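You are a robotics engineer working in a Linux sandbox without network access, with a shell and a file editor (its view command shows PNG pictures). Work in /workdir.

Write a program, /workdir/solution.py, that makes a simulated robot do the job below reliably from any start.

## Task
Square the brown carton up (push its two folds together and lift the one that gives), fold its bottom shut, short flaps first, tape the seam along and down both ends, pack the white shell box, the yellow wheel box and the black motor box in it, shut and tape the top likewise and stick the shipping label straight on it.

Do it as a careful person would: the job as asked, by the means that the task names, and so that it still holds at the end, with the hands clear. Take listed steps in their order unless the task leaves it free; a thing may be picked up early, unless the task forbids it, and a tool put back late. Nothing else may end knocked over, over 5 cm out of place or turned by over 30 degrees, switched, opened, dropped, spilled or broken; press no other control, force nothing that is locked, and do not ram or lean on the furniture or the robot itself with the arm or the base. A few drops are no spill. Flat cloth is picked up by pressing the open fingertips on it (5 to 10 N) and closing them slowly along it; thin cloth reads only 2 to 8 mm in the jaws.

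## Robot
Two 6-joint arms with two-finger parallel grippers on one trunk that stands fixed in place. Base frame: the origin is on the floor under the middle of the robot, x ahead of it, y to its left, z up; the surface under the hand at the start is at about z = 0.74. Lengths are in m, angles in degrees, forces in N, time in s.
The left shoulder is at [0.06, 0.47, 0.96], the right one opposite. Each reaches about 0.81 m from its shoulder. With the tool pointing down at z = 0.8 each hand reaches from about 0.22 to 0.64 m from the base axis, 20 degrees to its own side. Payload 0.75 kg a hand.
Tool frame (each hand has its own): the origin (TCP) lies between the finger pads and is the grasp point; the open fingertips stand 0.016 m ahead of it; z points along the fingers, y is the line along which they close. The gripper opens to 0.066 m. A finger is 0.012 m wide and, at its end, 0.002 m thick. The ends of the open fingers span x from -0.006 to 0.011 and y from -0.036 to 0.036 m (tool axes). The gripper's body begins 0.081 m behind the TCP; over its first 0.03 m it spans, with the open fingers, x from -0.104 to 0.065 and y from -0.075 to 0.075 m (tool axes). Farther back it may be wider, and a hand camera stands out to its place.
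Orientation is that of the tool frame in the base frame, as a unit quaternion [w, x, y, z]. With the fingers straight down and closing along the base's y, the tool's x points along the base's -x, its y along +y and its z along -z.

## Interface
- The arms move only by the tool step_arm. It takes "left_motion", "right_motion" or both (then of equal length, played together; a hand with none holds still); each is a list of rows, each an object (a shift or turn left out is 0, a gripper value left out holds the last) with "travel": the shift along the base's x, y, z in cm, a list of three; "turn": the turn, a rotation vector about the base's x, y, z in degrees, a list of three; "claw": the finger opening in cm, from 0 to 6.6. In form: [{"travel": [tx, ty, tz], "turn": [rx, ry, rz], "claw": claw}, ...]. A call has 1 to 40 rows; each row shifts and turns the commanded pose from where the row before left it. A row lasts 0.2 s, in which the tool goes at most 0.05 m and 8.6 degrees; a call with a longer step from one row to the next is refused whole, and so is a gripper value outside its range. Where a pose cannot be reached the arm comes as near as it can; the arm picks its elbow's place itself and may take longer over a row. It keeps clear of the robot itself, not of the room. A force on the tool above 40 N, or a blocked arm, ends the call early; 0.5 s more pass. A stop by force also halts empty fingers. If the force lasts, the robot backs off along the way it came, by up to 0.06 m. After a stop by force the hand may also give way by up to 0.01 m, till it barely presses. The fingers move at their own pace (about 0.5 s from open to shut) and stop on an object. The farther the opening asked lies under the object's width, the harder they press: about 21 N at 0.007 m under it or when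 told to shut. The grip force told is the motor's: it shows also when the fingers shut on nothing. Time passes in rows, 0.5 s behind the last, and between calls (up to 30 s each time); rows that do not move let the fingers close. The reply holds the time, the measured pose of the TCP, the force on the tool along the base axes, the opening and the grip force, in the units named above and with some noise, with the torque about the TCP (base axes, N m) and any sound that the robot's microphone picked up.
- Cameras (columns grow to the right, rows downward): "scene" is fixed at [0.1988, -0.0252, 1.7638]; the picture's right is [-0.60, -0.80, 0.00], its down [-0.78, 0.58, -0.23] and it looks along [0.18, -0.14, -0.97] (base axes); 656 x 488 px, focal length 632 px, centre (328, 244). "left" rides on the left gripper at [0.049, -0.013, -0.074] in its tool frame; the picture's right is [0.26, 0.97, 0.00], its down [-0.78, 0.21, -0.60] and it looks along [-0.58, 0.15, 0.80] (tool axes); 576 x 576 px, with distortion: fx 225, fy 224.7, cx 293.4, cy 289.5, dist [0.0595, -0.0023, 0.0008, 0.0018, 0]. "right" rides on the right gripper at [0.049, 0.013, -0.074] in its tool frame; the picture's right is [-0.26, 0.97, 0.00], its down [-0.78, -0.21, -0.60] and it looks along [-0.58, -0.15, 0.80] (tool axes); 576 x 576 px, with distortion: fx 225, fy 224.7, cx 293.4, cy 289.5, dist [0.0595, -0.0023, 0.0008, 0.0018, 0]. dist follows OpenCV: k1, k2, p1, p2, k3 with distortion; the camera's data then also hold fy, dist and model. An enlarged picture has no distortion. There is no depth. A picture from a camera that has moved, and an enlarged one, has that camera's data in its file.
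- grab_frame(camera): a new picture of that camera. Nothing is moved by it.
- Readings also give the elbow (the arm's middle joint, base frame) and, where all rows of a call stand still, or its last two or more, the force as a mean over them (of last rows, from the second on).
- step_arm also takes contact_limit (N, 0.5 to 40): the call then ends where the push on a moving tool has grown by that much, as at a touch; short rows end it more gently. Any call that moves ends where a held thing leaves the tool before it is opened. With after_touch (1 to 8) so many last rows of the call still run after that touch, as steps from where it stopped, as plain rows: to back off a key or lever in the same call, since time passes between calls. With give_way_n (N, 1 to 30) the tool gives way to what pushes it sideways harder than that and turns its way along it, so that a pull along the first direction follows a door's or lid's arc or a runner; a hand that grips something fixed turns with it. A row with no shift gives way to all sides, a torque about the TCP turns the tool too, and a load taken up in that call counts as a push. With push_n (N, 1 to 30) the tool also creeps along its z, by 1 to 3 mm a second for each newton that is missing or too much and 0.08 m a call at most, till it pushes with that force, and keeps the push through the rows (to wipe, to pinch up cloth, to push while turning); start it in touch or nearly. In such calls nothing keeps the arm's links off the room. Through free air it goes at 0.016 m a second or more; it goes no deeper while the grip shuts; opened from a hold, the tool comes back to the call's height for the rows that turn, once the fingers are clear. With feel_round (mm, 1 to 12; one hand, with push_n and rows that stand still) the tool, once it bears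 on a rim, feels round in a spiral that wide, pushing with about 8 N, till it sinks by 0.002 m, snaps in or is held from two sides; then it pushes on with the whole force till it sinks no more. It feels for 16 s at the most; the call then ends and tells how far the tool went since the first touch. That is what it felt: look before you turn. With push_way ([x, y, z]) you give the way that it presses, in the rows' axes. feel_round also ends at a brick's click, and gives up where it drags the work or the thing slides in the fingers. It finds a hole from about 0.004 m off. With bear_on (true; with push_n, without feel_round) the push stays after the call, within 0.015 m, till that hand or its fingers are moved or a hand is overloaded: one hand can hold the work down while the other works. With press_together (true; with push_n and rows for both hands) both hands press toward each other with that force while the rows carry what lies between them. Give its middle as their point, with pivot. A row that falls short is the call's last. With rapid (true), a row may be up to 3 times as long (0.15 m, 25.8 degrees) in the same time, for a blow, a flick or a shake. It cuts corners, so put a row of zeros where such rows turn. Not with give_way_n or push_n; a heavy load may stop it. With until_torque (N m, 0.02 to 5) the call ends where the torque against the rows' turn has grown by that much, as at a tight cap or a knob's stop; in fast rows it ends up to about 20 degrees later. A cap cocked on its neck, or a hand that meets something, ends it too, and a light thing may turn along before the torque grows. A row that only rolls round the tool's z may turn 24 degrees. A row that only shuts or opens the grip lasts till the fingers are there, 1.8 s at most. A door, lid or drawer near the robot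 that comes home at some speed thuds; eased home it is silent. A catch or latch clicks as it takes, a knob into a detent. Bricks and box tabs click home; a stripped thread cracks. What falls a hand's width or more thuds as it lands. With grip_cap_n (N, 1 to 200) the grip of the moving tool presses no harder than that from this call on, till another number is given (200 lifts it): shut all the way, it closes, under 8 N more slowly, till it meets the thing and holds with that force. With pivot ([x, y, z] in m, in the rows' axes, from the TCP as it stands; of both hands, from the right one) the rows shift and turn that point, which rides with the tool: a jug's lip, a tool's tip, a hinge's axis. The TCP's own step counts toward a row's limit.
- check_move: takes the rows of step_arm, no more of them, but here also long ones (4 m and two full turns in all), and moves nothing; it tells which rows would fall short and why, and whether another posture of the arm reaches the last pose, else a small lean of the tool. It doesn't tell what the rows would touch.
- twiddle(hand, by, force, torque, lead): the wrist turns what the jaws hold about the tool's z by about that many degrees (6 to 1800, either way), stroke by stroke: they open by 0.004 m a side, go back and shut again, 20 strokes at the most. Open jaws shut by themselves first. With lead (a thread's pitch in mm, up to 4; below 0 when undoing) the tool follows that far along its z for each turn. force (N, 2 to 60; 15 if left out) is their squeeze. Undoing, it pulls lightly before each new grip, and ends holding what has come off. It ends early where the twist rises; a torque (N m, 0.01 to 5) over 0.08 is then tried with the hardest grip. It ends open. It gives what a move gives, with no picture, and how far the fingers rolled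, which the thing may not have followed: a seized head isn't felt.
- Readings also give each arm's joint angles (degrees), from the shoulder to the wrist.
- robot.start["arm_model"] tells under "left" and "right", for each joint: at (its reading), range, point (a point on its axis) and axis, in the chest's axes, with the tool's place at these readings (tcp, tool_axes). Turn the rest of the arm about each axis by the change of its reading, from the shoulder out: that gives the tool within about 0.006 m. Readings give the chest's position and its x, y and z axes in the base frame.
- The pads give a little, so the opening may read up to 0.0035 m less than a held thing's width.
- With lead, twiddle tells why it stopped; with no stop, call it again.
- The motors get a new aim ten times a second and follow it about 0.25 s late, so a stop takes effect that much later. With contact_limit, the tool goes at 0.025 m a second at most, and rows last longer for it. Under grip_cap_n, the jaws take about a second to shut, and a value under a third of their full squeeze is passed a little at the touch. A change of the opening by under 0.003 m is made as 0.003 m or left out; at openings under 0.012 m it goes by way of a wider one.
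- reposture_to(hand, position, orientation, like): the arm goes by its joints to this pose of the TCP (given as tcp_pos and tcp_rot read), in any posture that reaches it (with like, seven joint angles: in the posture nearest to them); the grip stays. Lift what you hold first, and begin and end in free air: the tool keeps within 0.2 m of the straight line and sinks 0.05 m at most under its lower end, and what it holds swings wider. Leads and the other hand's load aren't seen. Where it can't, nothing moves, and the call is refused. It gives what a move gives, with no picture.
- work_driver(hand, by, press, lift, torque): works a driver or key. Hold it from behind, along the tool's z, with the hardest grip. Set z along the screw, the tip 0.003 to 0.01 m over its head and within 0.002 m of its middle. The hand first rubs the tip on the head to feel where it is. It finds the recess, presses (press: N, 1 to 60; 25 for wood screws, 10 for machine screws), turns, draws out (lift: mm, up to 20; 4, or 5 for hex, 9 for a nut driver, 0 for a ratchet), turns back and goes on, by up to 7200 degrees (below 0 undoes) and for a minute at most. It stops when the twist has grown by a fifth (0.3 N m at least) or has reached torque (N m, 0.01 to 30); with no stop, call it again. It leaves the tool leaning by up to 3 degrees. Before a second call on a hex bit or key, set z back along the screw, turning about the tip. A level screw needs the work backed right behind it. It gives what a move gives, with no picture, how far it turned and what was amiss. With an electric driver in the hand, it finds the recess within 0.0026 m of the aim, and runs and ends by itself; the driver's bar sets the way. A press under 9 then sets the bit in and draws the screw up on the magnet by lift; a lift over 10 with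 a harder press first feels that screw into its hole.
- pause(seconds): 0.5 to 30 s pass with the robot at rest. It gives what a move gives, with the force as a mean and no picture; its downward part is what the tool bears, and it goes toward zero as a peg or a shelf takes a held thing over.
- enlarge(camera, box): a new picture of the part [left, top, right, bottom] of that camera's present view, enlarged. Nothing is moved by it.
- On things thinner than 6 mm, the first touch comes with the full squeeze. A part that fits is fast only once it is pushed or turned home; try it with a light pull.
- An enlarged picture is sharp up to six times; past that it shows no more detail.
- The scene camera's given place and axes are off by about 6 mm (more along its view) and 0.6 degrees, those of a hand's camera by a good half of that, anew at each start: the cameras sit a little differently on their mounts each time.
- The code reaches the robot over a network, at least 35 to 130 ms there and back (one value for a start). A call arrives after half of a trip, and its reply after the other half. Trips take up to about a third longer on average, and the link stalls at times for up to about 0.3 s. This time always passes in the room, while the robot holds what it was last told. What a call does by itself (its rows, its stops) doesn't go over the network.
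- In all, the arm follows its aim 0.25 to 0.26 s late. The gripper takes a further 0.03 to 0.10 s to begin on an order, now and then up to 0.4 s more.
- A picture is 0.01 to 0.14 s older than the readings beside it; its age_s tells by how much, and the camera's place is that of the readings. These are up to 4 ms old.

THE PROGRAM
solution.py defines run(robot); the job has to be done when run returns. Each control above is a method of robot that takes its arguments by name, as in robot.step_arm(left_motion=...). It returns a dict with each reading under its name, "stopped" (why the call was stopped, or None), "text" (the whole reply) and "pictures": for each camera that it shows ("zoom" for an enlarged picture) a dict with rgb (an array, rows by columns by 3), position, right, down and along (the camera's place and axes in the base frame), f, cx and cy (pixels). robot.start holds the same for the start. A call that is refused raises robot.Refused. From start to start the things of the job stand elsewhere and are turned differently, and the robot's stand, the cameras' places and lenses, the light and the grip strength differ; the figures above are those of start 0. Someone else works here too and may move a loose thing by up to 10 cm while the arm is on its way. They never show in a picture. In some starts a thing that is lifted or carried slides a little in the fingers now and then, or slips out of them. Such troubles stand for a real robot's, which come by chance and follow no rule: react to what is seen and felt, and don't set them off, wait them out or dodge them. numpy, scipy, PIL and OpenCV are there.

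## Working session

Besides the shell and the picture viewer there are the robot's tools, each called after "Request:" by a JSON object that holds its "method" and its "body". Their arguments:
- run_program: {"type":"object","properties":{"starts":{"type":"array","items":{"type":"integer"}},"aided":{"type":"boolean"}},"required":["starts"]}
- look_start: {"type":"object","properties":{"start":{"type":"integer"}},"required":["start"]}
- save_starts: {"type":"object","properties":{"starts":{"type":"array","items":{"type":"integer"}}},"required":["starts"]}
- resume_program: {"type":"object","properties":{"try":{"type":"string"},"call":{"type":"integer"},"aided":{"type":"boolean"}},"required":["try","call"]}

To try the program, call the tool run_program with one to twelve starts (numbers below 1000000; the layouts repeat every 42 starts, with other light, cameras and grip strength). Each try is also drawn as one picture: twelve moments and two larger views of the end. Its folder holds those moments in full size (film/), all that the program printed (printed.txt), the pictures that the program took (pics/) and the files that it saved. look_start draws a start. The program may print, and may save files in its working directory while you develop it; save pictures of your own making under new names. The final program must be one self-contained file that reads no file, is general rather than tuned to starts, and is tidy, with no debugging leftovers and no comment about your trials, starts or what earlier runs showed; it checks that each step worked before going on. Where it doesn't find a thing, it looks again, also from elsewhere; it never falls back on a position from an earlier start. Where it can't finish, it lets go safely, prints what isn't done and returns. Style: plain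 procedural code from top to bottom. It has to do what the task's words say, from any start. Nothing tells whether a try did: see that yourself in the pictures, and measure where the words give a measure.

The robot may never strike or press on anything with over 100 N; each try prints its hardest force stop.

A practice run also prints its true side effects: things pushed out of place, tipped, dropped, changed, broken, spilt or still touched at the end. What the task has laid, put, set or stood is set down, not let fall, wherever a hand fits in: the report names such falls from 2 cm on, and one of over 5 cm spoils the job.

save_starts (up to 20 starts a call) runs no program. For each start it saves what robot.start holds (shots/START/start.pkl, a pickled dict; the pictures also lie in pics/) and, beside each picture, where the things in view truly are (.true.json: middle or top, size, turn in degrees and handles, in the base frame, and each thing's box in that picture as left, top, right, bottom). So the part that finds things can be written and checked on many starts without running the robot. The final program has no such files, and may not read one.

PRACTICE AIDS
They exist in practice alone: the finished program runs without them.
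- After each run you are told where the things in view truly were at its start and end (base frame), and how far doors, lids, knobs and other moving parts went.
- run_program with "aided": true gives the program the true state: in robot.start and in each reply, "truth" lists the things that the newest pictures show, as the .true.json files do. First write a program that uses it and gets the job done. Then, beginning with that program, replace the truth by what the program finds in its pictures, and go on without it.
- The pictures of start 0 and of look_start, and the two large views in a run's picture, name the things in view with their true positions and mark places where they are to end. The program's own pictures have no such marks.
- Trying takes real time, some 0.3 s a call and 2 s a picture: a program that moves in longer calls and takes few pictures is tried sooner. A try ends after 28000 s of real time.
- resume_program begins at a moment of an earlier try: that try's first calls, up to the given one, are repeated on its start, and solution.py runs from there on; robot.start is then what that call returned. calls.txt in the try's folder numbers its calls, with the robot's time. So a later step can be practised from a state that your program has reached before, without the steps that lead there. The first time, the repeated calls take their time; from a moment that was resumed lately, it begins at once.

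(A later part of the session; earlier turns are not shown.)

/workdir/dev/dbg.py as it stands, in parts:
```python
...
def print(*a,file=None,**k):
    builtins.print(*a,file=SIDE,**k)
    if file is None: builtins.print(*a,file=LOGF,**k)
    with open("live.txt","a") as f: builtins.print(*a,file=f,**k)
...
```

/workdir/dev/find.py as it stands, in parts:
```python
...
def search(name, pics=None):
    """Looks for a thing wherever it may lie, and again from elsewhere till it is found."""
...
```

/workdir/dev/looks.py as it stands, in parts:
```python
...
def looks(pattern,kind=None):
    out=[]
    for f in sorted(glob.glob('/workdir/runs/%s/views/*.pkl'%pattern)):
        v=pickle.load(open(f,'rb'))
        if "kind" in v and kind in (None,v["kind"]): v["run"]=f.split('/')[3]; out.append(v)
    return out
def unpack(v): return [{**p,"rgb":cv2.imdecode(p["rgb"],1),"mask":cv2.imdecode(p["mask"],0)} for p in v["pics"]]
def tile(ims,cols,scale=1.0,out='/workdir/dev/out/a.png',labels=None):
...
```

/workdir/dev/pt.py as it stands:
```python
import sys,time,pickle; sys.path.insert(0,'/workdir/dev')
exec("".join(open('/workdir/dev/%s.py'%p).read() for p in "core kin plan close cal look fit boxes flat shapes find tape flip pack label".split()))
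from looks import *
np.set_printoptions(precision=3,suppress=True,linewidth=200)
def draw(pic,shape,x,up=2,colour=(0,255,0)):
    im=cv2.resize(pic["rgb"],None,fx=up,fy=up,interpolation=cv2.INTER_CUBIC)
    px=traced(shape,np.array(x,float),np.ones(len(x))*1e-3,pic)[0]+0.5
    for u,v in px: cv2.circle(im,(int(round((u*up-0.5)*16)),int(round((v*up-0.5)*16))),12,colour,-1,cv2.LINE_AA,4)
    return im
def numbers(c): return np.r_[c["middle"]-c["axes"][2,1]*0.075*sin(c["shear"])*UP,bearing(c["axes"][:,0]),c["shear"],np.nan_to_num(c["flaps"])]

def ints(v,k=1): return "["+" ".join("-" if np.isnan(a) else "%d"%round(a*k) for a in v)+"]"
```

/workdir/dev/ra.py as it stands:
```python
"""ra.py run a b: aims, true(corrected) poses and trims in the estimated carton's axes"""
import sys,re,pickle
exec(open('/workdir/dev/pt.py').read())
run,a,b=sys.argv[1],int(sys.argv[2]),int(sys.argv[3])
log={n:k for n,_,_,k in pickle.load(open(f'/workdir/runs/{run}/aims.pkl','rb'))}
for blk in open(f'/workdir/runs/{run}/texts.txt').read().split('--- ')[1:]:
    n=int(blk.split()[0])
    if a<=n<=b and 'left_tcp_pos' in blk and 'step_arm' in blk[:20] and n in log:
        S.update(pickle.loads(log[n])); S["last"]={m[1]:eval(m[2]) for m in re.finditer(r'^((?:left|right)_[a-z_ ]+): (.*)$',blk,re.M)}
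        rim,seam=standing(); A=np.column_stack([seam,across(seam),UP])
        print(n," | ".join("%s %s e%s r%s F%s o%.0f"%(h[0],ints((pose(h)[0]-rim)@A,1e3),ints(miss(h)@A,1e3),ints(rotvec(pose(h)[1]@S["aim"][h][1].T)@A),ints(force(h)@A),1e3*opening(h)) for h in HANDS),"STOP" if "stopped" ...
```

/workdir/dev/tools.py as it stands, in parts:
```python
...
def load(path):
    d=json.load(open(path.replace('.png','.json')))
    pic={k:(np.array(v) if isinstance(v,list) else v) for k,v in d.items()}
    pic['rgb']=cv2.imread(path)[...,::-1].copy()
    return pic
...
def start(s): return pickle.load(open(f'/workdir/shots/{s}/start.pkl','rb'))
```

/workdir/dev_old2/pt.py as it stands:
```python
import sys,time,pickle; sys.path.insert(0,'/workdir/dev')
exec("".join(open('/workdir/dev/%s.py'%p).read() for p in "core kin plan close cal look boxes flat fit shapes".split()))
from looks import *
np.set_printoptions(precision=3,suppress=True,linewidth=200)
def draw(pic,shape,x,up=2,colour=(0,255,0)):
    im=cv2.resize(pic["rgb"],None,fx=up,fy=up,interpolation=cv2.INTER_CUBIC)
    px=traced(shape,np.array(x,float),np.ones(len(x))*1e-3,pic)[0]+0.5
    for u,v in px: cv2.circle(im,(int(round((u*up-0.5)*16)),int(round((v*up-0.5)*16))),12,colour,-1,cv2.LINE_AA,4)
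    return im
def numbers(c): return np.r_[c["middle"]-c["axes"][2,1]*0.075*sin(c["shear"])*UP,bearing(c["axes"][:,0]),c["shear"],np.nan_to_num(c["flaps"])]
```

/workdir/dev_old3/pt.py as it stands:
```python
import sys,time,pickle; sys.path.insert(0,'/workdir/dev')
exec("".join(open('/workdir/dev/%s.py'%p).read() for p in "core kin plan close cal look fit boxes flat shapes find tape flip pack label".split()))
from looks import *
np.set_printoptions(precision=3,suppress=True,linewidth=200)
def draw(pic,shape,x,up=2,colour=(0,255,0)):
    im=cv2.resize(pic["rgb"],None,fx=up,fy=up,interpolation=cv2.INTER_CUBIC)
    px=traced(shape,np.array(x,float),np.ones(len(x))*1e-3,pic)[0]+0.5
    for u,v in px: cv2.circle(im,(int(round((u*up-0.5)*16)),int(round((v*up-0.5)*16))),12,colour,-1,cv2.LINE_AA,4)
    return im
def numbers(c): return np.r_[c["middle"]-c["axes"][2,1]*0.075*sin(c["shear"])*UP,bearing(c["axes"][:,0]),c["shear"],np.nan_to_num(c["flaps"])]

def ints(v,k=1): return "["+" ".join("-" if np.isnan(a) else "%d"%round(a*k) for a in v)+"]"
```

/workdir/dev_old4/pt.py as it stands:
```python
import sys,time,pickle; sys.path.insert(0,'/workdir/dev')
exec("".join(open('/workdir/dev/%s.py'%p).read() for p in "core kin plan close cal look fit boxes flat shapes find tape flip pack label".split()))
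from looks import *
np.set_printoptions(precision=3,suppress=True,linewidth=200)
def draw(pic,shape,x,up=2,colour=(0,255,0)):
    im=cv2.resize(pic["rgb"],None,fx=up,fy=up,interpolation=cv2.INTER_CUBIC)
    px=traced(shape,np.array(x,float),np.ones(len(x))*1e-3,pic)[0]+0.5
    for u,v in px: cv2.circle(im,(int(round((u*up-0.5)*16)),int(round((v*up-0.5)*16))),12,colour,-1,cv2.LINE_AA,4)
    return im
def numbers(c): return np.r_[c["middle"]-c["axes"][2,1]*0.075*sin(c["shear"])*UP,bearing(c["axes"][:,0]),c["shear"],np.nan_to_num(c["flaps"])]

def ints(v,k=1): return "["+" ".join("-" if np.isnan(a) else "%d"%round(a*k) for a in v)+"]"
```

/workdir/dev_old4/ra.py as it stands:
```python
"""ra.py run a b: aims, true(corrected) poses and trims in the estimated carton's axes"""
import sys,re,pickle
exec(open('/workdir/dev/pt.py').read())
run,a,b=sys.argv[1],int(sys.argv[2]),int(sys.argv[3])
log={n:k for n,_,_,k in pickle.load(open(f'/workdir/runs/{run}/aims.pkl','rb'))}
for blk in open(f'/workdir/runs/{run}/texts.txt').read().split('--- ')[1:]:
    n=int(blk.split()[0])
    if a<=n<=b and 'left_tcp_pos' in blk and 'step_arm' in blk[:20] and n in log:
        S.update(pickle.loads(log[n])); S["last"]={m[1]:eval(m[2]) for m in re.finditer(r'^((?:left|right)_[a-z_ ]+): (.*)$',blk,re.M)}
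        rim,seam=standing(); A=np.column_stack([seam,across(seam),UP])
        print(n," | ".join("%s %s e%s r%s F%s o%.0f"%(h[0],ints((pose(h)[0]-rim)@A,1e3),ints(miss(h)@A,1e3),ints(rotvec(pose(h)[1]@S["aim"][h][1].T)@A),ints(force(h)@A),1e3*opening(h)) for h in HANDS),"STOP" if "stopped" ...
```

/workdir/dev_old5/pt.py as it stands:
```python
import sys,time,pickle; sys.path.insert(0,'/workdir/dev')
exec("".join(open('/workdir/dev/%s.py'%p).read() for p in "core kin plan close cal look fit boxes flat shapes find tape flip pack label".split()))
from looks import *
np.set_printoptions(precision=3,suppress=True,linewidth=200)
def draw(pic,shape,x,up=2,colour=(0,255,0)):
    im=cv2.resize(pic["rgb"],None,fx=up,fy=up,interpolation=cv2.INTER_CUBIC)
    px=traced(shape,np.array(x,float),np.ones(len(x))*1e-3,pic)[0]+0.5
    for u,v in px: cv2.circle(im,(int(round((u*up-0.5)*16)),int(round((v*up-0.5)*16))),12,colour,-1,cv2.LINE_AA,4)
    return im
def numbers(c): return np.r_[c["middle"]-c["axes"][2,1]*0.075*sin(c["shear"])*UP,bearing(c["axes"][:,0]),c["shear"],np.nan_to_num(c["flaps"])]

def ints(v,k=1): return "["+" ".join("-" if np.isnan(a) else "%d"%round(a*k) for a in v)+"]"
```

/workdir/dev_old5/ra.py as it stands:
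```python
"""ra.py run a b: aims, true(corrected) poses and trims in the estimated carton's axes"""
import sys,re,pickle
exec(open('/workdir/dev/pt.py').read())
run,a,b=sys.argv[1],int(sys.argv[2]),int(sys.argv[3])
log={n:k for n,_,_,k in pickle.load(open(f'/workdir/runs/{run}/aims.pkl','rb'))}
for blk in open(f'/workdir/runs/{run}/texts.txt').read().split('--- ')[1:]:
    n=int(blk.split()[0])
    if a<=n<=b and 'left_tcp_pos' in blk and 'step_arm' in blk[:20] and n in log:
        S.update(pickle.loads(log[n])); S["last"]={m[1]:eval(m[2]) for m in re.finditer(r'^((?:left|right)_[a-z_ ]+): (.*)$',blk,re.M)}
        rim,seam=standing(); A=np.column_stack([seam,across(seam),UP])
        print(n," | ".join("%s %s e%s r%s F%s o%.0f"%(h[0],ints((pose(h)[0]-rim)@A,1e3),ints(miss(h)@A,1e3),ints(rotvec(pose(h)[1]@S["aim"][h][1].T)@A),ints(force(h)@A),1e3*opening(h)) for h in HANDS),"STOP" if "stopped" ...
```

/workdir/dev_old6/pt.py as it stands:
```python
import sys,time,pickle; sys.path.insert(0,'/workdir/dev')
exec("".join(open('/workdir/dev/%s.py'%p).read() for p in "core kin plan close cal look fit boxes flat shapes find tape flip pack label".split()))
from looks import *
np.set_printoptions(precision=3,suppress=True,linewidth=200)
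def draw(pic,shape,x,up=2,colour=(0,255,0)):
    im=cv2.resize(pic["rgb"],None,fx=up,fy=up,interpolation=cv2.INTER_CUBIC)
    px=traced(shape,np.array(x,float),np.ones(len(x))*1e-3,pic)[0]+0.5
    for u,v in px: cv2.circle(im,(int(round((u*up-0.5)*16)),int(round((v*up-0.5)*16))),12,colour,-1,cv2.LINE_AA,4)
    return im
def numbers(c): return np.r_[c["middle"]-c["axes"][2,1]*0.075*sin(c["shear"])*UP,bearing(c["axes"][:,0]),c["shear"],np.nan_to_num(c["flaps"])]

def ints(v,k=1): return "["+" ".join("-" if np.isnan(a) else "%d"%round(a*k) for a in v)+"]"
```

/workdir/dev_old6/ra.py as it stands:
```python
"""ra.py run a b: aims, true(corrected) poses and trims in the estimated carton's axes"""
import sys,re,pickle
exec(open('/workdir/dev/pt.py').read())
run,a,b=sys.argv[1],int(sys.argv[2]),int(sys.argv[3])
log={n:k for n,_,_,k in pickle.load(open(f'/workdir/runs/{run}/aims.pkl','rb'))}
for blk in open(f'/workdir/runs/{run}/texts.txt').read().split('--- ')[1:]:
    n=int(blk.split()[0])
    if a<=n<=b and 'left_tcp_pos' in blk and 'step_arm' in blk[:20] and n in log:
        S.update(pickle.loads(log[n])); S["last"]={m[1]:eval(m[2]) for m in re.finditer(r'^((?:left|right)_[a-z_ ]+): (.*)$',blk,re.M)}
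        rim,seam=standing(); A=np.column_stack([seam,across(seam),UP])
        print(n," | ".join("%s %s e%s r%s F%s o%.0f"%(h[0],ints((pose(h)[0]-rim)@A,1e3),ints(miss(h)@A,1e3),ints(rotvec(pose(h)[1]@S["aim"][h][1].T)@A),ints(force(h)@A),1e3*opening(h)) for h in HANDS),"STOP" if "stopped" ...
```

View /workdir/runs/129_start7/film.png

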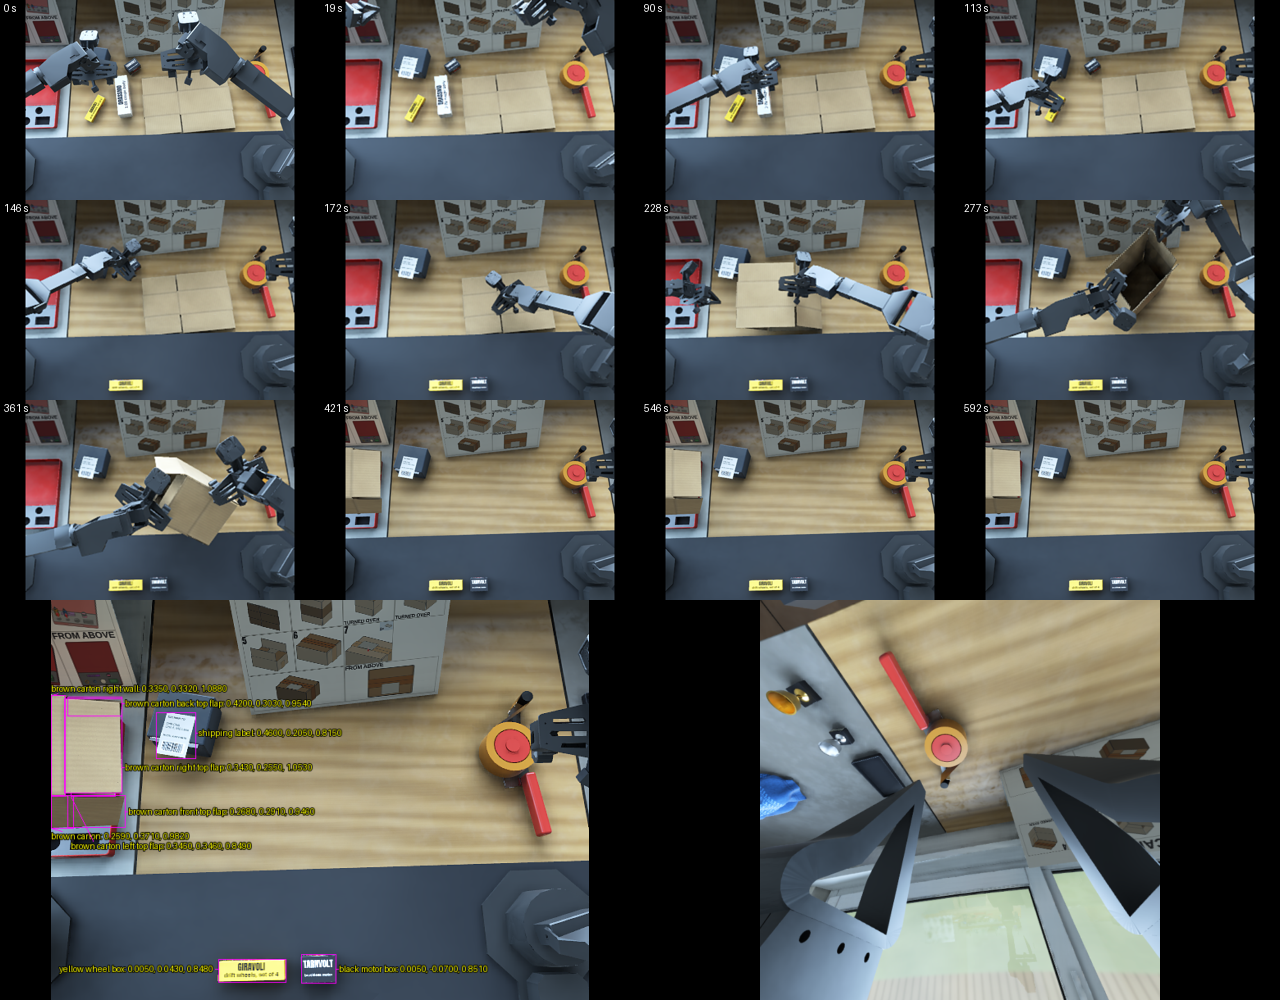

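```bash
cd /workdir; python3 dev/ra.py 129_start7 143 168 | cut -c1-150; echo; grep -A4 -m1 "MARK catch" runs/128_start7/log.txt | cut -c1-130;  python3 dev/ra.py 128_start7 155 163 | cut -c1-150; for r in $(ls runs | grep -E "^12[89]"); do echo "$r $(grep -A1 "MARK catch.*True" runs/$r/log.txt | grep -E "std|NOT" | sed 's/.*th[0-9]* //' | cut -c1-75 | tr '\n' '|')"; done
```

```text
144 l [-130 77 117] e[0 0 1] r[0 0 0] F[8 -2 0] o66 | r [129 -78 118] e[0 -1 2] r[0 -1 0] F[-5 -6 -2] o66 
145 l [-130 77 117] e[-1 0 1] r[0 0 0] F[8 -3 0] o66 | r [130 -75 116] e[1 2 0] r[0 0 0] F[-5 -6 -2] o66 
146 l [-130 77 117] e[-1 0 1] r[0 0 0] F[9 -2 0] o66 | r [129 -77 114] e[0 0 -2] r[0 0 0] F[5 8 2] o66 
147 l [-86 59 41] e[-1 0 8] r[0 -1 0] F[-9 2 1] o66 | r [86 -59 34] e[1 0 1] r[1 -1 0] F[2 2 4] o66 
148 l [-88 59 35] e[1 0 10] r[-1 -1 0] F[3 -1 5] o66 | r [87 -59 30] e[-2 1 4] r[1 0 0] F[-4 -4 4] o65 
149 l [-90 58 30] e[1 -1 8] r[-1 -1 0] F[4 0 7] o65 | r [90 -57 25] e[-1 1 3] r[1 -1 0] F[-5 -7 6] o66 
150 l [-88 55 29] e[1 1 4] r[-1 -2 1] F[-7 4 5] o66 | r [90 -53 25] e[1 1 -1] r[2 0 0] F[-2 -9 6] o65 
151 l [-86 52 29] e[1 1 0] r[-2 -1 1] F[-11 5 6] o66 | r [88 -51 28] e[1 0 -1] r[2 0 0] F[-2 -6 5] o66 
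152 l [-83 52 30] e[1 5 -1] r[-2 -1 2] F[-9 6 5] o66 | r [85 -48 31] e[1 -1 0] r[2 0 1] F[1 -9 6] o66 
153 l [-79 52 31] e[2 10 -2] r[-2 -1 3] F[-9 9 4] o66 | r [83 -44 32] e[1 -2 0] r[2 -1 1] F[-1 -13 4] o66 
154 l [-77 47 32] e[2 10 -1] r[-2 -1 3] F[-7 9 6] o66 | r [81 -38 33] e[1 -1 1] r[1 -1 1] F[-2 -13 5] o66 
155 l [-76 40 33] e[3 8 1] r[-1 -1 2] F[-9 11 6] o66 | r [80 -33 33] e[1 -1 1] r[1 -1 1] F[1 -12 8] o65 
156 l [-75 34 33] e[3 6 2] r[0 -1 2] F[-3 9 6] o66 | r [80 -27 32] e[1 0 2] r[1 0 0] F[0 -15 9] o65 
157 l [-77 27 31] e[4 1 5] r[0 -2 1] F[9 4 12] o58 | r [78 -25 31] e[-3 2 5] r[1 0 0] F[-1 -10 12] o58 
158 l [-79 27 27] e[3 0 5] r[0 -2 1] F[9 7 11] o50 | r [80 -25 28] e[-2 2 5] r[1 0 0] F[-3 -10 15] o51 
159 l [-78 25 26] e[4 -2 4] r[-1 -3 0] F[2 -1 13] o52 | r [78 -36 36] e[-2 -1 -5] r[-1 0 0] F[1 7 -4] o66 
160 l [-78 23 24] e[5 -4 2] r[0 -3 -1] F[3 -2 13] o52 | r [107 -36 127] e[1 -1 -1] r[0 0 0] F[-1 -1 -3] o66 
161 l [-78 22 24] e[4 -4 2] r[1 -3 -2] F[3 -1 13] o52 | r [87 -85 183] e[0 0 0] r[0 0 0] F[4 7 3] o66 
163 l [-79 22 24] e[4 -4 2] r[1 -3 -2] F[2 -2 14] o52 | r [-20 -121 184] e[0 -1 0] r[1 0 0] F[0 4 3] o66 
165 l [-79 22 23] e[3 -4 1] r[1 -3 -2] F[1 -1 14] o52 | r [118 -32 185] e[0 -2 1] r[0 0 0] F[-5 -9 -5] o66 
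166 l [-79 22 23] e[3 -4 1] r[1 -3 -2] F[2 -1 13] o52 | r [118 -29 184] e[0 1 1] r[0 0 0] F[-3 -4 -2] o66 
168 l [-82 27 96] e[0 1 -6] r[0 1 0] F[1 0 -5] o54 | r [114 -38 258] e[0 -3 0] r[0 0 0] F[-5 -9 -8] o66 

## MARK catch_short_flaps True call 159 t=310.0
   std [378 -155 867] -42.8 th89 [86 96 59 28] q[38 31] err [1 0 1] 0.1 -0 [-1 -8 1 -1]
   std [380 -149 865] -42.5 th90 [90 89 33 91] q[36] err [0 0 0] -0.0 0 [0 -1 0 1]
   std [378 -155 867] -42.4 th90 [90 90 90 89] q[41 31] err [1 -1 1] -0.0 0 [0 0 1 -2]
## MARK shut True call 199 t=364.9
155 l [-77 48 32] e[3 11 -1] r[-2 -1 3] F[-8 10 5] o66 | r [81 -38 33] e[2 -1 0] r[1 -1 1] F[-1 -13 6] o66 
156 l [-76 39 33] e[3 7 1] r[-1 -1 2] F[-7 10 6] o66 | r [80 -32 33] e[1 -1 2] r[1 0 1] F[-2 -14 6] o66 
157 l [-76 32 33] e[2 5 3] r[-1 -2 2] F[-8 11 6] o66 | r [79 -28 32] e[1 0 2] r[1 0 0] F[0 -15 8] o65 
158 l [-77 28 29] e[4 1 4] r[0 -2 1] F[6 5 8] o58 | r [77 -24 30] e[-4 3 5] r[1 0 0] F[-6 -15 12] o57 
159 l [-80 24 26] e[2 -2 4] r[0 -2 1] F[10 4 11] o53 | r [79 -24 24] e[-4 3 2] r[1 0 0] F[-1 -1 13] o52 
160 l [-79 22 26] e[3 -4 4] r[-1 -3 0] F[4 -2 15] o52 | r [79 -36 40] e[-1 -1 -2] r[0 0 0] F[4 6 -2] o66 
161 l [-79 22 26] e[3 -4 4] r[-1 -3 -1] F[3 -2 15] o52 | r [105 -35 127] e[-1 -1 -1] r[0 0 0] F[1 0 -3] o66 
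162 l [-79 22 26] e[3 -4 4] r[-1 -3 -1] F[3 -2 16] o52 | r [87 -85 183] e[0 0 0] r[0 0 0] F[3 6 3] o66 
128_start1 [87 95 55 30] q[36 28] err [2 -2 1] -0.4 0 [-1 -8 0 1]|[85 98 58 9] q[37 27] err [3 0 1] -0.2 -0 [-1 -7 1 -1]|
128_start12 [88 96 57 29] q[39 32] err [3 1 -2] 0.3 0 [-1 -8 1 0]|[87 96 57 11] q[36 26] err [2 1 -2] 0.3 -0 [-1 -7 1 -1]|
128_start14 [88 96 57 29] q[40 34] err [-1 -1 -3] -0.6 0 [-1 -8 1 1]|[87 96 56 12] q[33 29] err [-2 -2 -3] -0.4 0 [0 -8 1 0]|
128_start2 [86 95 56 26] q[36 30] err [2 0 -1] -0.8 -0 [-2 -9 1 0]|[84 96 55 9] q[32 24] err [3 0 -3] -0.8 -1 [-3 -8 0 -1]|
128_start21 [91 94 56 36] q[35 28] err [3 1 -2] 0.8 3 [4 -9 -2 9]|[87 96 56 12] q[36 30] err [2 2 -2] -0.2 0 [-1 -8 1 -1]|
128_start26 [85 96 56 28] q[43 35] err [-3 -2 -1] -0.5 -0 [-2 -8 1 1]|[87 95 57 11] q[38 28] err [-2 -2 -1] -0.5 -1 [-1 -10 1 -1]|
128_start3 [88 96 58 29] q[42 33] err [1 0 0] 0.0 0 [0 -8 0 1]|[86 98 57 10] q[37 27] err [1 0 -1] 0.3 -0 [0 -6 1 -1]|
128_start38 [88 95 57 30] q[36 29] err [2 -1 1] 0.1 -0 [0 -9 1 0]|[87 94 58 10] q[38 28] err [1 -1 1] 0.2 -0 [-1 -10 1 -1]|
128_start4 [85 96 53 28] q[36 32] err [2 0 -1] -0.3 -0 [-3 -6 0 2]|[86 96 56 10] q[36 29] err [2 1 -1] -0.4 -0 [-2 -7 1 -1]|
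128_start7 [86 96 59 28] q[38 31] err [1 0 1] 0.1 -0 [-1 -8 1 -1]|
128_start9 [88 95 57 29] q[38 30] err [6 -4 1] 0.1 -1 [-1 -9 1 0]|[86 98 58 10] q[38 26] err [6 -3 0] -0.3 -0 [-1 -7 1 -1]|
129_start11 [87 96 58 29] q[39 32] err [9 3 0] 0.2 -0 [-2 -8 1 1]|[87 96 59 10] q[35 28] err [9 3 0] 0.2 -0 [-1 -8 1 -1]|
129_start13 [88 95 57 29] q[37 31] err [4 3 0] 0.4 -0 [-1 -9 1 1]|[87 94 56 10] q[38 31] err [4 3 0] 0.3 -0 [-1 -11 1 -1]|
129_start14 [89 95 58 28] q[41 34] err [-1 -3 -3] -0.5 0 [1 -9 1 1]|[86 96 57 13] q[36 28] err [-2 -3 -3] -0.4 0 [-1 -8 0 0]|
129_start15 [86 96 55 27] q[36 30] err [1 1 1] -0.1 -0 [-2 -7 2 0]|[88 97 57 10] q[36 32] err [1 1 1] -0.2 -1 [-1 -8 1 -2]|
129_start17 [87 96 50 25] q[36 28] err [-1 0 0] -0.1 -0 [-1 -6 -1 -2]|[87 97 56 10] q[38 27] err [-1 0 0] 0.1 -0 [-1 -7 1 -1]|
129_start18 [88 96 50 30] q[40 32] err [2 0 0] 0.6 -1 [0 -6 -3 1]|[89 95 58 12] q[40 32] err [2 2 1] 0.7 -0 [0 -9 1 -1]|
129_start19 [87 96 55 29] q[38 32] err [-2 4 -2] 0.2 0 [-1 -7 1 1]|[87 97 57 11] q[34 27] err [-3 4 -2] 0.1 0 [-1 -7 1 -1]|
129_start5 [89 95 56 29] q[38 32] err [3 -4 1] -0.2 -0 [0 -7 1 0]|[87 96 58 10] q[36 27] err [3 -4 0] -0.1 -0 [-1 -8 1 -1]|
129_start6 [85 96 56 28] q[42 35] err [1 -1 0] -0.6 -1 [-2 -8 1 0]|[86 96 58 10] q[37 27] err [1 0 -1] -0.4 -1 [-1 -9 1 -1]|
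129_start7 [55 58 0 -7] q[23 21 15 12] err [-5 8 -13] -5.5 -2 [-32 -51 -63 -35] TILT 7|
129_start8 [87 95 57 28] q[38 31] err [-3 5 -1] 0.6 -1 [-2 -9 1 1]|[85 97 57 8] q[37 29] err [-3 5 0] 0.5 -0 [-2 -7 1 -1]|
```

```bash
cd /workdir; grep -nE "^ *(15[6-9]|16[0-9]) " runs/129_start7/calls.txt | cut -c1-80; ls runs/129_start7/pics | grep png | awk -F_ '$1>160 && $1<200' | tr '\n' ' '; sed -n '/^--- 162 /,/^--- 163 /p' runs/129_start7/texts.txt | grep -o "'name': 'brown carton[^}]*" | sed "s/'size[^]]*]//; s/'box[^]]*]//" | cut -c1-170 | head -12
```

```text
156:156 306.0 s step_arm
157:157 306.8 s step_arm
158:158 308.1 s step_arm
159:159 309.4 s step_arm
160:160 311.8 s step_arm
161:161 314.4 s step_arm
162:162 314.5 s grab_frame
163:163 317.1 s step_arm
164:164 317.2 s grab_frame
165:165 327.7 s step_arm
166:166 328.5 s step_arm
167:167 328.6 s grab_frame
168:168 340.0 s step_arm
169:169 342.9 s step_arm
164_left.png 165_right.png 186_right.png 188_right.png 192_right.png 196_left.png 197_right.png 
```

```bash
cd /workdir; ls runs/129_start7/views | head -40 | tr '\n' ' '; cat dev/looks.py; cat dev/sheet.py | head -20
```

```text
001.pkl 002.pkl 003.pkl 004.pkl 005.pkl 006.pkl 007.pkl 008.pkl 009.pkl 010.pkl 011.pkl 012.pkl 013.pkl 014.pkl 015.pkl 016.pkl 017.pkl 018.pkl 019.pkl 020.pkl 021.pkl 022.pkl import pickle,glob,cv2,numpy as np
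def looks(pattern,kind=None):
    out=[]
    for f in sorted(glob.glob('/workdir/runs/%s/views/*.pkl'%pattern)):
        v=pickle.load(open(f,'rb'))
        if "kind" in v and kind in (None,v["kind"]): v["run"]=f.split('/')[3]; out.append(v)
    return out
def unpack(v): return [{**p,"rgb":cv2.imdecode(p["rgb"],1),"mask":cv2.imdecode(p["mask"],0)} for p in v["pics"]]
def tile(ims,cols,scale=1.0,out='/workdir/dev/out/a.png',labels=None):
    h=max(i.shape[0] for i in ims); w=max(i.shape[1] for i in ims); rows=-(-len(ims)//cols)
    S=np.zeros((rows*h,cols*w,3),np.uint8)
    for k,i in enumerate(ims):
        i=np.ascontiguousarray(i[...,::-1])
        if labels: cv2.putText(i,labels[k],(3,16),0,0.6,(0,0,0),3); cv2.putText(i,labels[k],(3,16),0,0.6,(0,255,255),1)
        S[k//cols*h:k//cols*h+i.shape[0],k%cols*w:k%cols*w+i.shape[1]]=i
    cv2.imwrite(out,cv2.resize(S,None,fx=scale,fy=scale,interpolation=cv2.INTER_AREA))
import sys, cv2, numpy as np
def sheet(paths, out, cols=3, scale=1.0, labels=None):
    ims=[cv2.imread(p) if isinstance(p,str) else p for p in paths]
    ims=[cv2.resize(i,None,fx=scale,fy=scale,interpolation=cv2.INTER_AREA if scale<1 else cv2.INTER_CUBIC) for i in ims]
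    h=max(i.shape[0] for i in ims); w=max(i.shape[1] for i in ims)
    rows=(len(ims)+cols-1)//cols
    S=np.zeros((rows*h,cols*w,3),np.uint8)
    for k,i in enumerate(ims):
        r,c=divmod(k,cols)
        S[r*h:r*h+i.shape[0],c*w:c*w+i.shape[1]]=i
        lab=labels[k] if labels else (paths[k][-28:] if isinstance(paths[k],str) else str(k))
        cv2.putText(S,lab,(c*w+4,r*h+16),0,0.5,(0,0,0),3);cv2.putText(S,lab,(c*w+4,r*h+16),0,0.5,(0,255,255),1)
    cv2.imwrite(out,S)
if __name__=='__main__':
    sheet(sys.argv[4:],sys.argv[1],int(sys.argv[2]),float(sys.argv[3]))
```

```bash
cd /workdir; cat > /tmp/t3.py <<'E'
exec(open('/workdir/dev/pt.py').read())
L=[v for v in looks('129_start7','carton')]
k=[i for i,v in enumerate(L) if not v.get('found')][1]
ims=[p['rgb'] for p in unpack(L[k])]
L2=looks('128_start7','carton'); j=[i for i,v in enumerate(L2) if v['guess'][0]['flaps'][1]==95][0] if 'guess' in L2[0] else None
print(L2[0].keys())
if j is not None: ims+= [p['rgb'] for p in unpack(L2[j])]
tile(ims,3,0.75)
E
python3 /tmp/t3.py
```

```text
dict_keys(['kind', 'call', 'step', 'pics', 'guess', 'true', 'truth', 'things', 'carton', 'poses', 'found', 'run'])
```

View /workdir/dev/out/a.png

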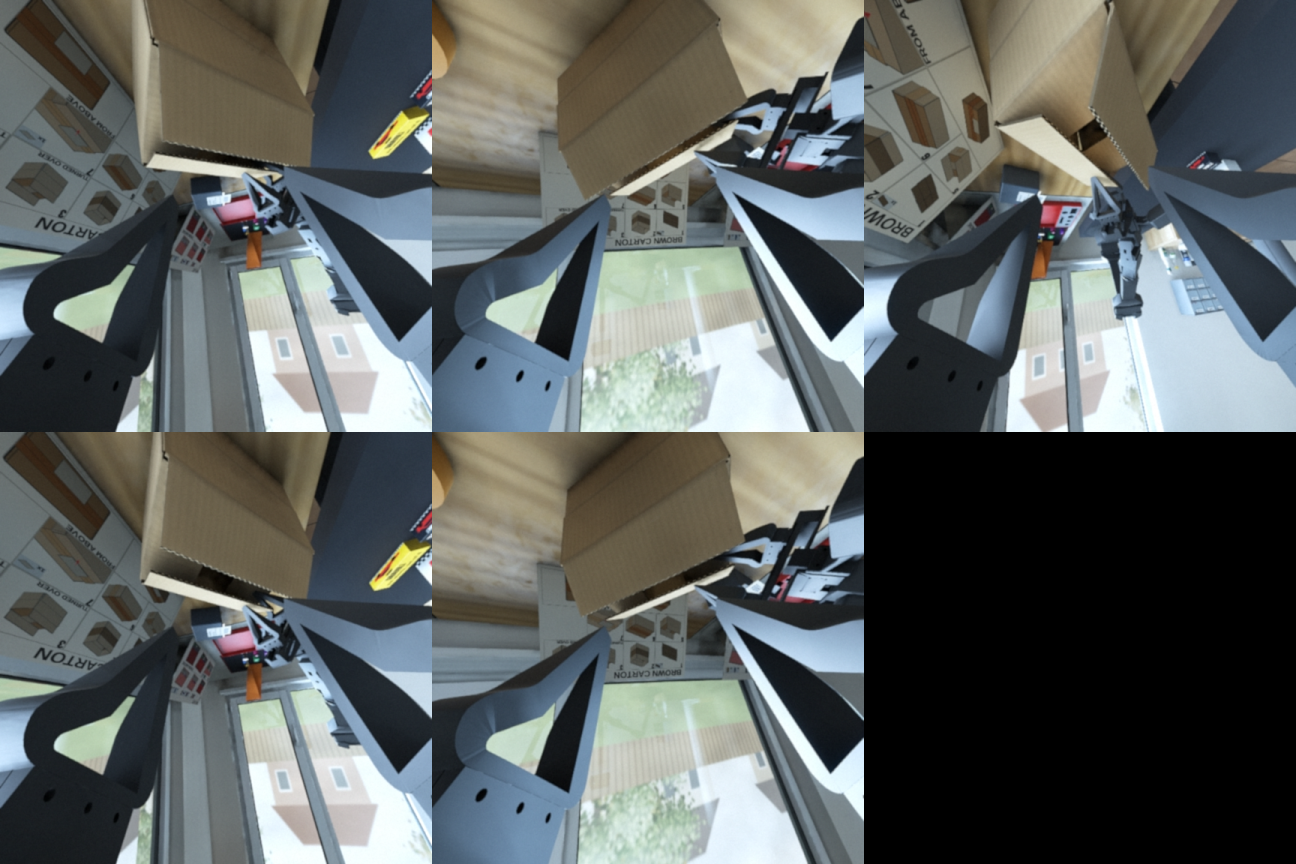

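```bash
cd /workdir; for r in $(ls runs | grep ^129 | grep -v start7$); do echo "== $r"; grep -E "!!|SEARCH|NOT|False|broken|isn't|TILT" runs/$r/log.txt | cut -c1-140 | head -8; grep -cE "MARK square_up" runs/$r/log.txt | tr '\n' ' '; grep -B3 "MARK pack" runs/$r/log.txt | grep -o "th[0-9]* \[[^]]*\]" | tr '\n' ' '; grep "MARK shut" -B1 runs/$r/log.txt | grep -o "std \[[^]]*\] [-0-9.]*" | tr '\n' ' '; grep "   tape" runs/$r/log.txt | tr '\n' ' '; echo; done
```

```text
== 129_start11
  !! call 264 heard: snap
  !! call 549 heard: snap
1 th92 [0 0 -48 -50] th93 [0 0 -2 -9] std [380 -153 866] -44.5 std [376 -150 792] -42.5    tape [77 77 80 82 82 87 85]    tape [72 79 83 83 84 84 83] 
== 129_start13
  !! call 284 heard: snap
  !! call 585 heard: snap
  !! call 594 stopped in row 7 (right hand): the held thing left the tool; the commanded pose is now the measured one
1 th92 [0 0 -48 -51] th92 [0 0 -10 -5] std [376 -154 866] -40.6 std [369 -153 792] -42.2    tape [73 73 71 71 72 88 82]    tape [67 70 69 73 77 85 80] 
== 129_start14
  !! call 297 heard: snap
  !! call 580 heard: snap
1 th91 [-1 1 -46 -48] th91 [0 0 -6 -8] std [385 -153 863] -43.8 std [372 -146 789] -41.7    tape [80 78 76 72 64 86 83]    tape [78 80 74 62 51 83 82] 
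== 129_start15
  !! call 287 heard: snap
  !! call 579 heard: snap
1 th87 [1 0 -47 -51] th88 [1 -1 -12 -1] std [358 -145 868] -37.5 std [359 -155 793] -42.1    tape [66 69 71 74 79 84 89]    tape [69 74 81 85 86 85 84] 
== 129_start17
  !! call 75 stopped in row 5 (left hand): the held thing left the tool; the commanded pose is now the measured one
SEARCH black
  !! call 351 heard: snap
  !! call 646 heard: snap
1 th87 [0 0 -48 -50] th88 [1 -1 -10 -6] std [366 -149 867] -37.8 std [363 -151 793] -41.8    tape [86 88 87 90 87 82 89]    tape [88 89 87 86 87 79 86] 
== 129_start18
  !! call 286 heard: snap
  !! call 578 heard: snap
1 th88 [-1 -1 -48 -49] th88 [-1 -1 -8 -3] std [352 -142 867] -33.2 std [356 -155 793] -42.7    tape [75 74 76 80 84 88 86]    tape [80 81 84 84 86 84 79] 
== 129_start19
  !! call 281 heard: snap
  !! call 308 stopped in row 29 (right hand): the force on the tool passed its limit at 40 N (the readings are from after the stop); the com
  !! call 569 heard: snap
1 th88 [0 1 -48 -51] th88 [1 0 -9 -4] std [353 -137 864] -36.1 std [366 -150 790] -42.8    tape [79 79 58 66 62 86 82]    tape [78 82 81 74 64 84 86] 
== 129_start5
  !! call 279 heard: snap
  !! call 572 heard: snap
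1 th88 [0 0 -48 -51] th89 [0 0 -8 -7] std [363 -149 867] -35.2 std [365 -151 793] -41.9    tape [68 69 75 80 83 87 86]    tape [72 76 78 80 83 87 84] 
== 129_start6
  !! call 287 heard: snap
  !! call 587 heard: snap
1 th90 [1 -1 -45 -49] th90 [0 -1 -13 -3] std [381 -159 866] -40.5 std [357 -159 791] -41.5    tape [85 80 83 83 83 85 83]    tape [84 83 84 83 83 82 85] 
== 129_start8
  !! call 290 heard: snap
  !! call 580 heard: snap
1 th92 [2 -1 -47 -49] th92 [2 -1 -11 -2] std [373 -152 866] -41.9 std [368 -153 791] -41.6    tape [78 76 76 78 79 82 87]    tape [77 78 81 80 82 82 84] 
```

```bash
cd /workdir; grep -B6 -A4 "!! call 308" runs/129_start19/log.txt | cut -c1-150; python3 dev/ra.py 129_start19 303 312 | cut -c1-150;  grep -B3 -A8 "!! call 594" runs/129_start13/log.txt | cut -c1-130; grep -B3 -A6 "!! call 75" runs/129_start17/log.txt | cut -c1-130; echo; for r in 129_start18 129_start5 129_start19 129_start14 129_start11; do echo $r; sed -n '/MARK stand /,/MARK shut/p' runs/$r/log.txt | grep -o "std \[[^]]*\] [-0-9.]* th[0-9]*" | head -5 | tr '\n' ' '; echo; done
```

```text
## MARK lay_tape True call 282 t=462.0
   gun [301 -625 765] 7 q0.60 err [1 2 -4] 0.3 moved [2 0 0]
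## MARK put_gun_back call 290 t=485.4
   std [353 -135 863] -35.9 th92 [90 90 90 90] q[38] err [-2 5 -3] 0.5 -0 [0 0 0 0]
   tape [79 79 58 66 62 86 82]
## MARK seal call 302 t=502.1
  !! call 308 stopped in row 29 (right hand): the force on the tool passed its limit at 40 N (the readings are from after the stop); the commanded pos
## MARK lay_over call 311 t=528.4
   lie [407 -119 815] -47.1 th87 [1 1 0 1] q[45] err [-3 5 -3] 0.6 -0 [-1 0 -1 -]
## MARK stand_up True call 327 t=560.6
   std [367 -145 791] -45.3 th88 [1 0 -11 0] q[36] err [-3 4 -2] 0.2 -0 [0 -1 0 -1]
303 l [-155 -35 8] e[0 -2 4] r[-1 0 0] F[1 -1 2] o0 | r [156 -34 8] e[0 -1 4] r[0 -1 0] F[0 1 1] o0 
304 l [-156 -34 5] e[0 -1 0] r[0 0 -1] F[3 -5 1] o0 | r [156 -33 4] e[0 0 0] r[0 0 0] F[-4 -5 1] o0 
305 l [-137 -32 -15] e[1 1 1] r[0 0 0] F[-7 8 0] o0 | r [138 -32 -16] e[0 0 0] r[0 -1 0] F[2 0 3] o0 
306 l [-125 -35 -10] e[-9 -8 -2] r[-1 1 0] F[-19 8 0] o0 | r [127 -34 -22] e[13 -2 -4] r[0 -1 -2] F[18 5 -1] o0 
307 l [-118 -9 31] e[-6 -2 -10] r[0 1 0] F[-3 -4 -1] o0 | r [131 -50 34] e[15 -6 -2] r[0 -2 0] F[5 -9 -1] o0 
308 l [-105 70 -49] e[0 0 0] r[0 0 0] F[2 -1 -2] o0 | r [149 47 -5] e[32 91 -41] r[5 -2 -3] F[0 -2 1] o0 STOP
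311 l [-137 77 41] e[-1 0 -2] r[0 0 0] F[-1 1 -4] o0 | r [171 27 40] e[0 -1 -3] r[0 0 0] F[1 1 -3] o0 
312 l [-86 98 162] e[-1 0 5] r[0 0 0] F[-4 2 -2] o65 | r [48 -85 156] e[1 -1 -1] r[0 0 0] F[4 6 2] o66 
   wall -1 -72 [-32 33 3]
  !! call 585 heard: snap
## MARK lay_tape True call 586 t=983.6
  !! call 594 stopped in row 7 (right hand): the held thing left the tool; the commanded pose is now the measured one
   gun [347 -543 768] 1 q0.59 err [7 1 -1] 0.7 moved [-18 -17 0]
## MARK put_gun_back call 599 t=1009.5
   std [368 -152 792] -42.6 th92 [90 90 90 88] q[41] err [3 3 0] 0.5 -0 [0 0 -1 -2]
   tape [67 70 69 73 77 85 80]
## MARK seal call 608 t=1023.6
   feeder [530 106 817] -11 q0.52 err [0 4 2] 0.5 moved [-1 0 2]
   feeder [526 108 815] -12 q0.33 err [-4 6 0] 0.3 moved [-3 2 -2]
## MARK take_label call 621 t=1045.2
   yellow [310 163 756] -17 q0.53 err [-2 -2 1] 0.1 moved [0 -1 0]
   yellow [5 43 852] -90 q0.57 err [-1 -2 4] -0.2 moved [-1 -2 4]
   black [282 339 758] 5 q0.51 err [-1 -2 0] -0.1 moved [2 -2 0]
  !! call 75 stopped in row 5 (left hand): the held thing left the tool; the commanded pose is now the measured one
SEARCH black
   black [306 328 758] -15 q0.40 err [-2 0 0] -0.0 moved [24 -11 0]
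   black [307 326 758] -14 q0.46 err [-1 -2 0] 0.8 moved [1 -2 0]
   black [5 -60 851] -90 q0.41 err [-1 -2 0] -0.4 moved [-1 5 0]
## MARK clear_table call 138 t=244.4
   lie [378 -137 747] -89.9 th1 [0 -1 -1 -1] q[42] err [-2 -2 0] 0.1 -1 [0 -1 -1 -1]

129_start18
std [368 -145 866] -45.3 th90 std [366 -151 866] -42.2 th89 std [355 -136 866] -33.3 th93 std [352 -142 867] -33.2 th92 std [359 -150 792] -43.7 th88 
129_start5
std [374 -156 866] -45.3 th89 std [372 -158 867] -41.2 th87 std [365 -145 865] -35.1 th91 std [363 -149 867] -35.2 th91 std [365 -150 792] -43.9 th89 
129_start19
std [366 -144 863] -44.3 th90 std [364 -146 864] -42.2 th89 std [354 -134 863] -36.2 th93 std [353 -137 864] -36.1 th92 std [364 -145 789] -44.3 th88 
129_start14
std [380 -157 863] -46.2 th89 std [382 -157 863] -44.8 th90 std [389 -149 862] -43.9 th90 std [385 -153 863] -43.8 th90 std [368 -146 788] -44.4 th91 
129_start11
std [376 -154 866] -45.7 th88 std [377 -155 866] -44.9 th87 std [383 -150 866] -44.6 th88 std [380 -153 866] -44.5 th87 std [370 -149 791] -45.5 th92 
```

```bash
cd /workdir; for r in 129_start19:307 129_start19:308 129_start19:311; do sed -n "/^--- ${r#*:} /,/^--- /p" runs/${r%:*}/texts.txt | grep -E "^right_(tcp_pos|ft_force|joint|elbow)|^left_(tcp_pos|joint)" | tr '\n' ' ' | cut -c1-420; echo; done; for r in $(ls runs | grep ^129 | grep -v start7$); do n=$(grep -o "lay_over call [0-9]*" runs/$r/log.txt | grep -o "[0-9]*$"); echo -n "$r "; sed -n "/^--- $((n-1)) /,/^--- $n /p" runs/$r/texts.txt | grep -E "^right_(tcp_pos|ft_force|joint)" | sed 's/right_//' | tr '\n' ' ' | cut -c1-200; echo; done; sed -n '/^--- 311 /,/^--- 316 /p' runs/129_start19/texts.txt | grep -o "'name': '[^']*', 'centre': [^]]*]" | grep -v "brown" | sort -u | head; ls runs/129_start19/film
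```

```text
left_tcp_pos: [0.2505, -0.0766, 0.9455] left_joint angles: [77.3, 24.6, 0.0, 88.5, -37.4, 33.0, -31.9] right_tcp_pos: [0.4301, -0.2556, 0.9495] right_ft_force: [-0.8, -10.2, -0.8] right_joint angles: [14.4, 29.0, 0.0, 79.9, 35.5, 95.3, 143.7] right_elbow: [0.2511, -0.4208, 1.1941] 

left_tcp_pos: [0.3078, -0.0188, 0.8662] left_joint angles: [67.9, 26.2, 0.0, 103.7, -59.4, 15.5, -12.8] right_tcp_pos: [0.5014, -0.1877, 0.91] right_ft_force: [-1.2, -1.6, 1.0] right_joint angles: [18.3, 47.1, 0.0, 55.5, 40.6, 93.6, 149.3] right_elbow: [0.3071, -0.3879, 1.121] 

left_tcp_pos: [0.2859, 0.0039, 0.957] left_joint angles: [69.7, 12.3, 0.0, 105.0, -35.0, 25.9, -37.9] right_tcp_pos: [0.5073, -0.2176, 0.9552] right_ft_force: [1.0, 0.2, -3.3] right_joint angles: [16.3, 49.7, 0.0, 41.4, 38.1, 108.7, 156.9] right_elbow: [0.316, -0.3949, 1.109] 

129_start11 tcp_pos: [0.4828, -0.198, 0.8642] ft_force: [10.5, -6.4, 3.7] joint angles: [18.2, 50.4, 0.0, 59.2, 39.5, 94.1, 148.2] 

129_start13 tcp_pos: [0.4838, -0.1966, 0.8618] ft_force: [9.5, -3.3, 3.5] joint angles: [18.7, 50.1, 0.0, 59.4, 38.1, 92.8, 150.6] 

129_start14 tcp_pos: [0.4894, -0.187, 0.8635] ft_force: [11.0, -5.7, 2.4] joint angles: [19.0, 49.9, 0.0, 59.6, 39.9, 90.4, 151.1] 

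129_start15 tcp_pos: [0.4874, -0.1891, 0.8563] ft_force: [7.3, -6.3, 1.9] joint angles: [19.5, 50.7, 0.0, 58.7, 37.7, 91.1, 153.1] 

129_start17 tcp_pos: [0.4883, -0.1889, 0.8584] ft_force: [7.6, -4.5, 2.3] joint angles: [19.2, 50.9, 0.0, 58.4, 38.5, 91.5, 149.0] 

129_start18 tcp_pos: [0.486, -0.1978, 0.8591] ft_force: [9.3, -7.1, 1.5] joint angles: [18.4, 50.6, 0.0, 59.2, 38.5, 92.7, 147.3] 

129_start19 tcp_pos: [0.5018, -0.1884, 0.9111] ft_force: [-1.7, 0.1, -3.0] joint angles: [18.3, 47.1, 0.0, 55.3, 40.4, 93.8, 149.4] 

129_start5 tcp_pos: [0.4903, -0.1911, 0.8673] ft_force: [8.1, -6.8, 3.9] joint angles: [17.8, 50.3, 0.0, 59.4, 42.2, 91.9, 143.1] 

129_start6 tcp_pos: [0.4857, -0.1888, 0.8504] ft_force: [8.2, -6.4, 1.8] joint angles: [20.2, 51.1, 0.0, 58.5, 36.0, 90.8, 148.2] 

129_start8 tcp_pos: [0.4882, -0.1955, 0.8541] ft_force: [7.0, -8.0, 1.8] joint angles: [19.0, 50.9, 0.0, 58.6, 36.9, 91.6, 149.5] 

00_0s.png
01_49s.png
02_91s.png
03_131s.png
04_187s.png
05_282s.png
06_357s.png
07_498s.png
08_690s.png
09_899s.png
10_999s.png
11_1063s.png
```

```bash
cd /workdir; cat > /tmp/t4.py <<'E'
import json,glob,numpy as np,re,pickle
out={}
for f in glob.glob('/workdir/shots/*/pics/*.true.json'):
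    s=int(re.search(r'shots/(\d+)',f)[1])
    d=json.load(open(f)); d=d if isinstance(d,list) else d.get('things',d)
    for t in d:
        if 'leaflet' in t['name'] and 'carton' in t['name']: out[s]=t
for f in glob.glob('/workdir/runs/12[89]_*/texts.txt'):
    s=int(re.search(r'start(\d+)',f)[1])
    for v in glob.glob(f.replace('texts.txt','views/00[12].pkl')):
        v=pickle.load(open(v,'rb'))
        t=v.get('truth') or {}
        for k,x in (t.items() if isinstance(t,dict) else []):
            if k=='carton leaflet': out[s]=x
print(next(iter(out.values())))
print(" | ".join("%d: %.3f %.3f %.0f"%(s,*t['centre'][:2],t['yaw']) for s,t in sorted(out.items(),key=lambda a:a[1]['centre'][0])))
E
python3 /tmp/t4.py
```

```text
{'name': 'carton leaflet', 'centre': [0.741, 0.09, 0.873], 'size': [0.42, 0.193, 0.265], 'yaw': -94.0, 'tilt': 0, 'foot_top_z': [0.74, 1.005], 'box': [38, 309, 270, 508]}
49: 0.648 -0.138 -85 | 7: 0.648 -0.138 -85 | 46: 0.690 -0.082 -91 | 17: 0.699 0.040 -90 | 21: 0.699 0.032 -84 | 59: 0.699 0.040 -90 | 28: 0.709 -0.016 -91 | 25: 0.714 -0.031 -98 | 48: 0.738 -0.057 -98 | 6: 0.738 -0.057 -98 | 8: 0.741 0.090 -94 | 1: 0.752 -0.056 -92 | 37: 0.768 -0.035 -94 | 38: 0.769 -0.057 -99
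```

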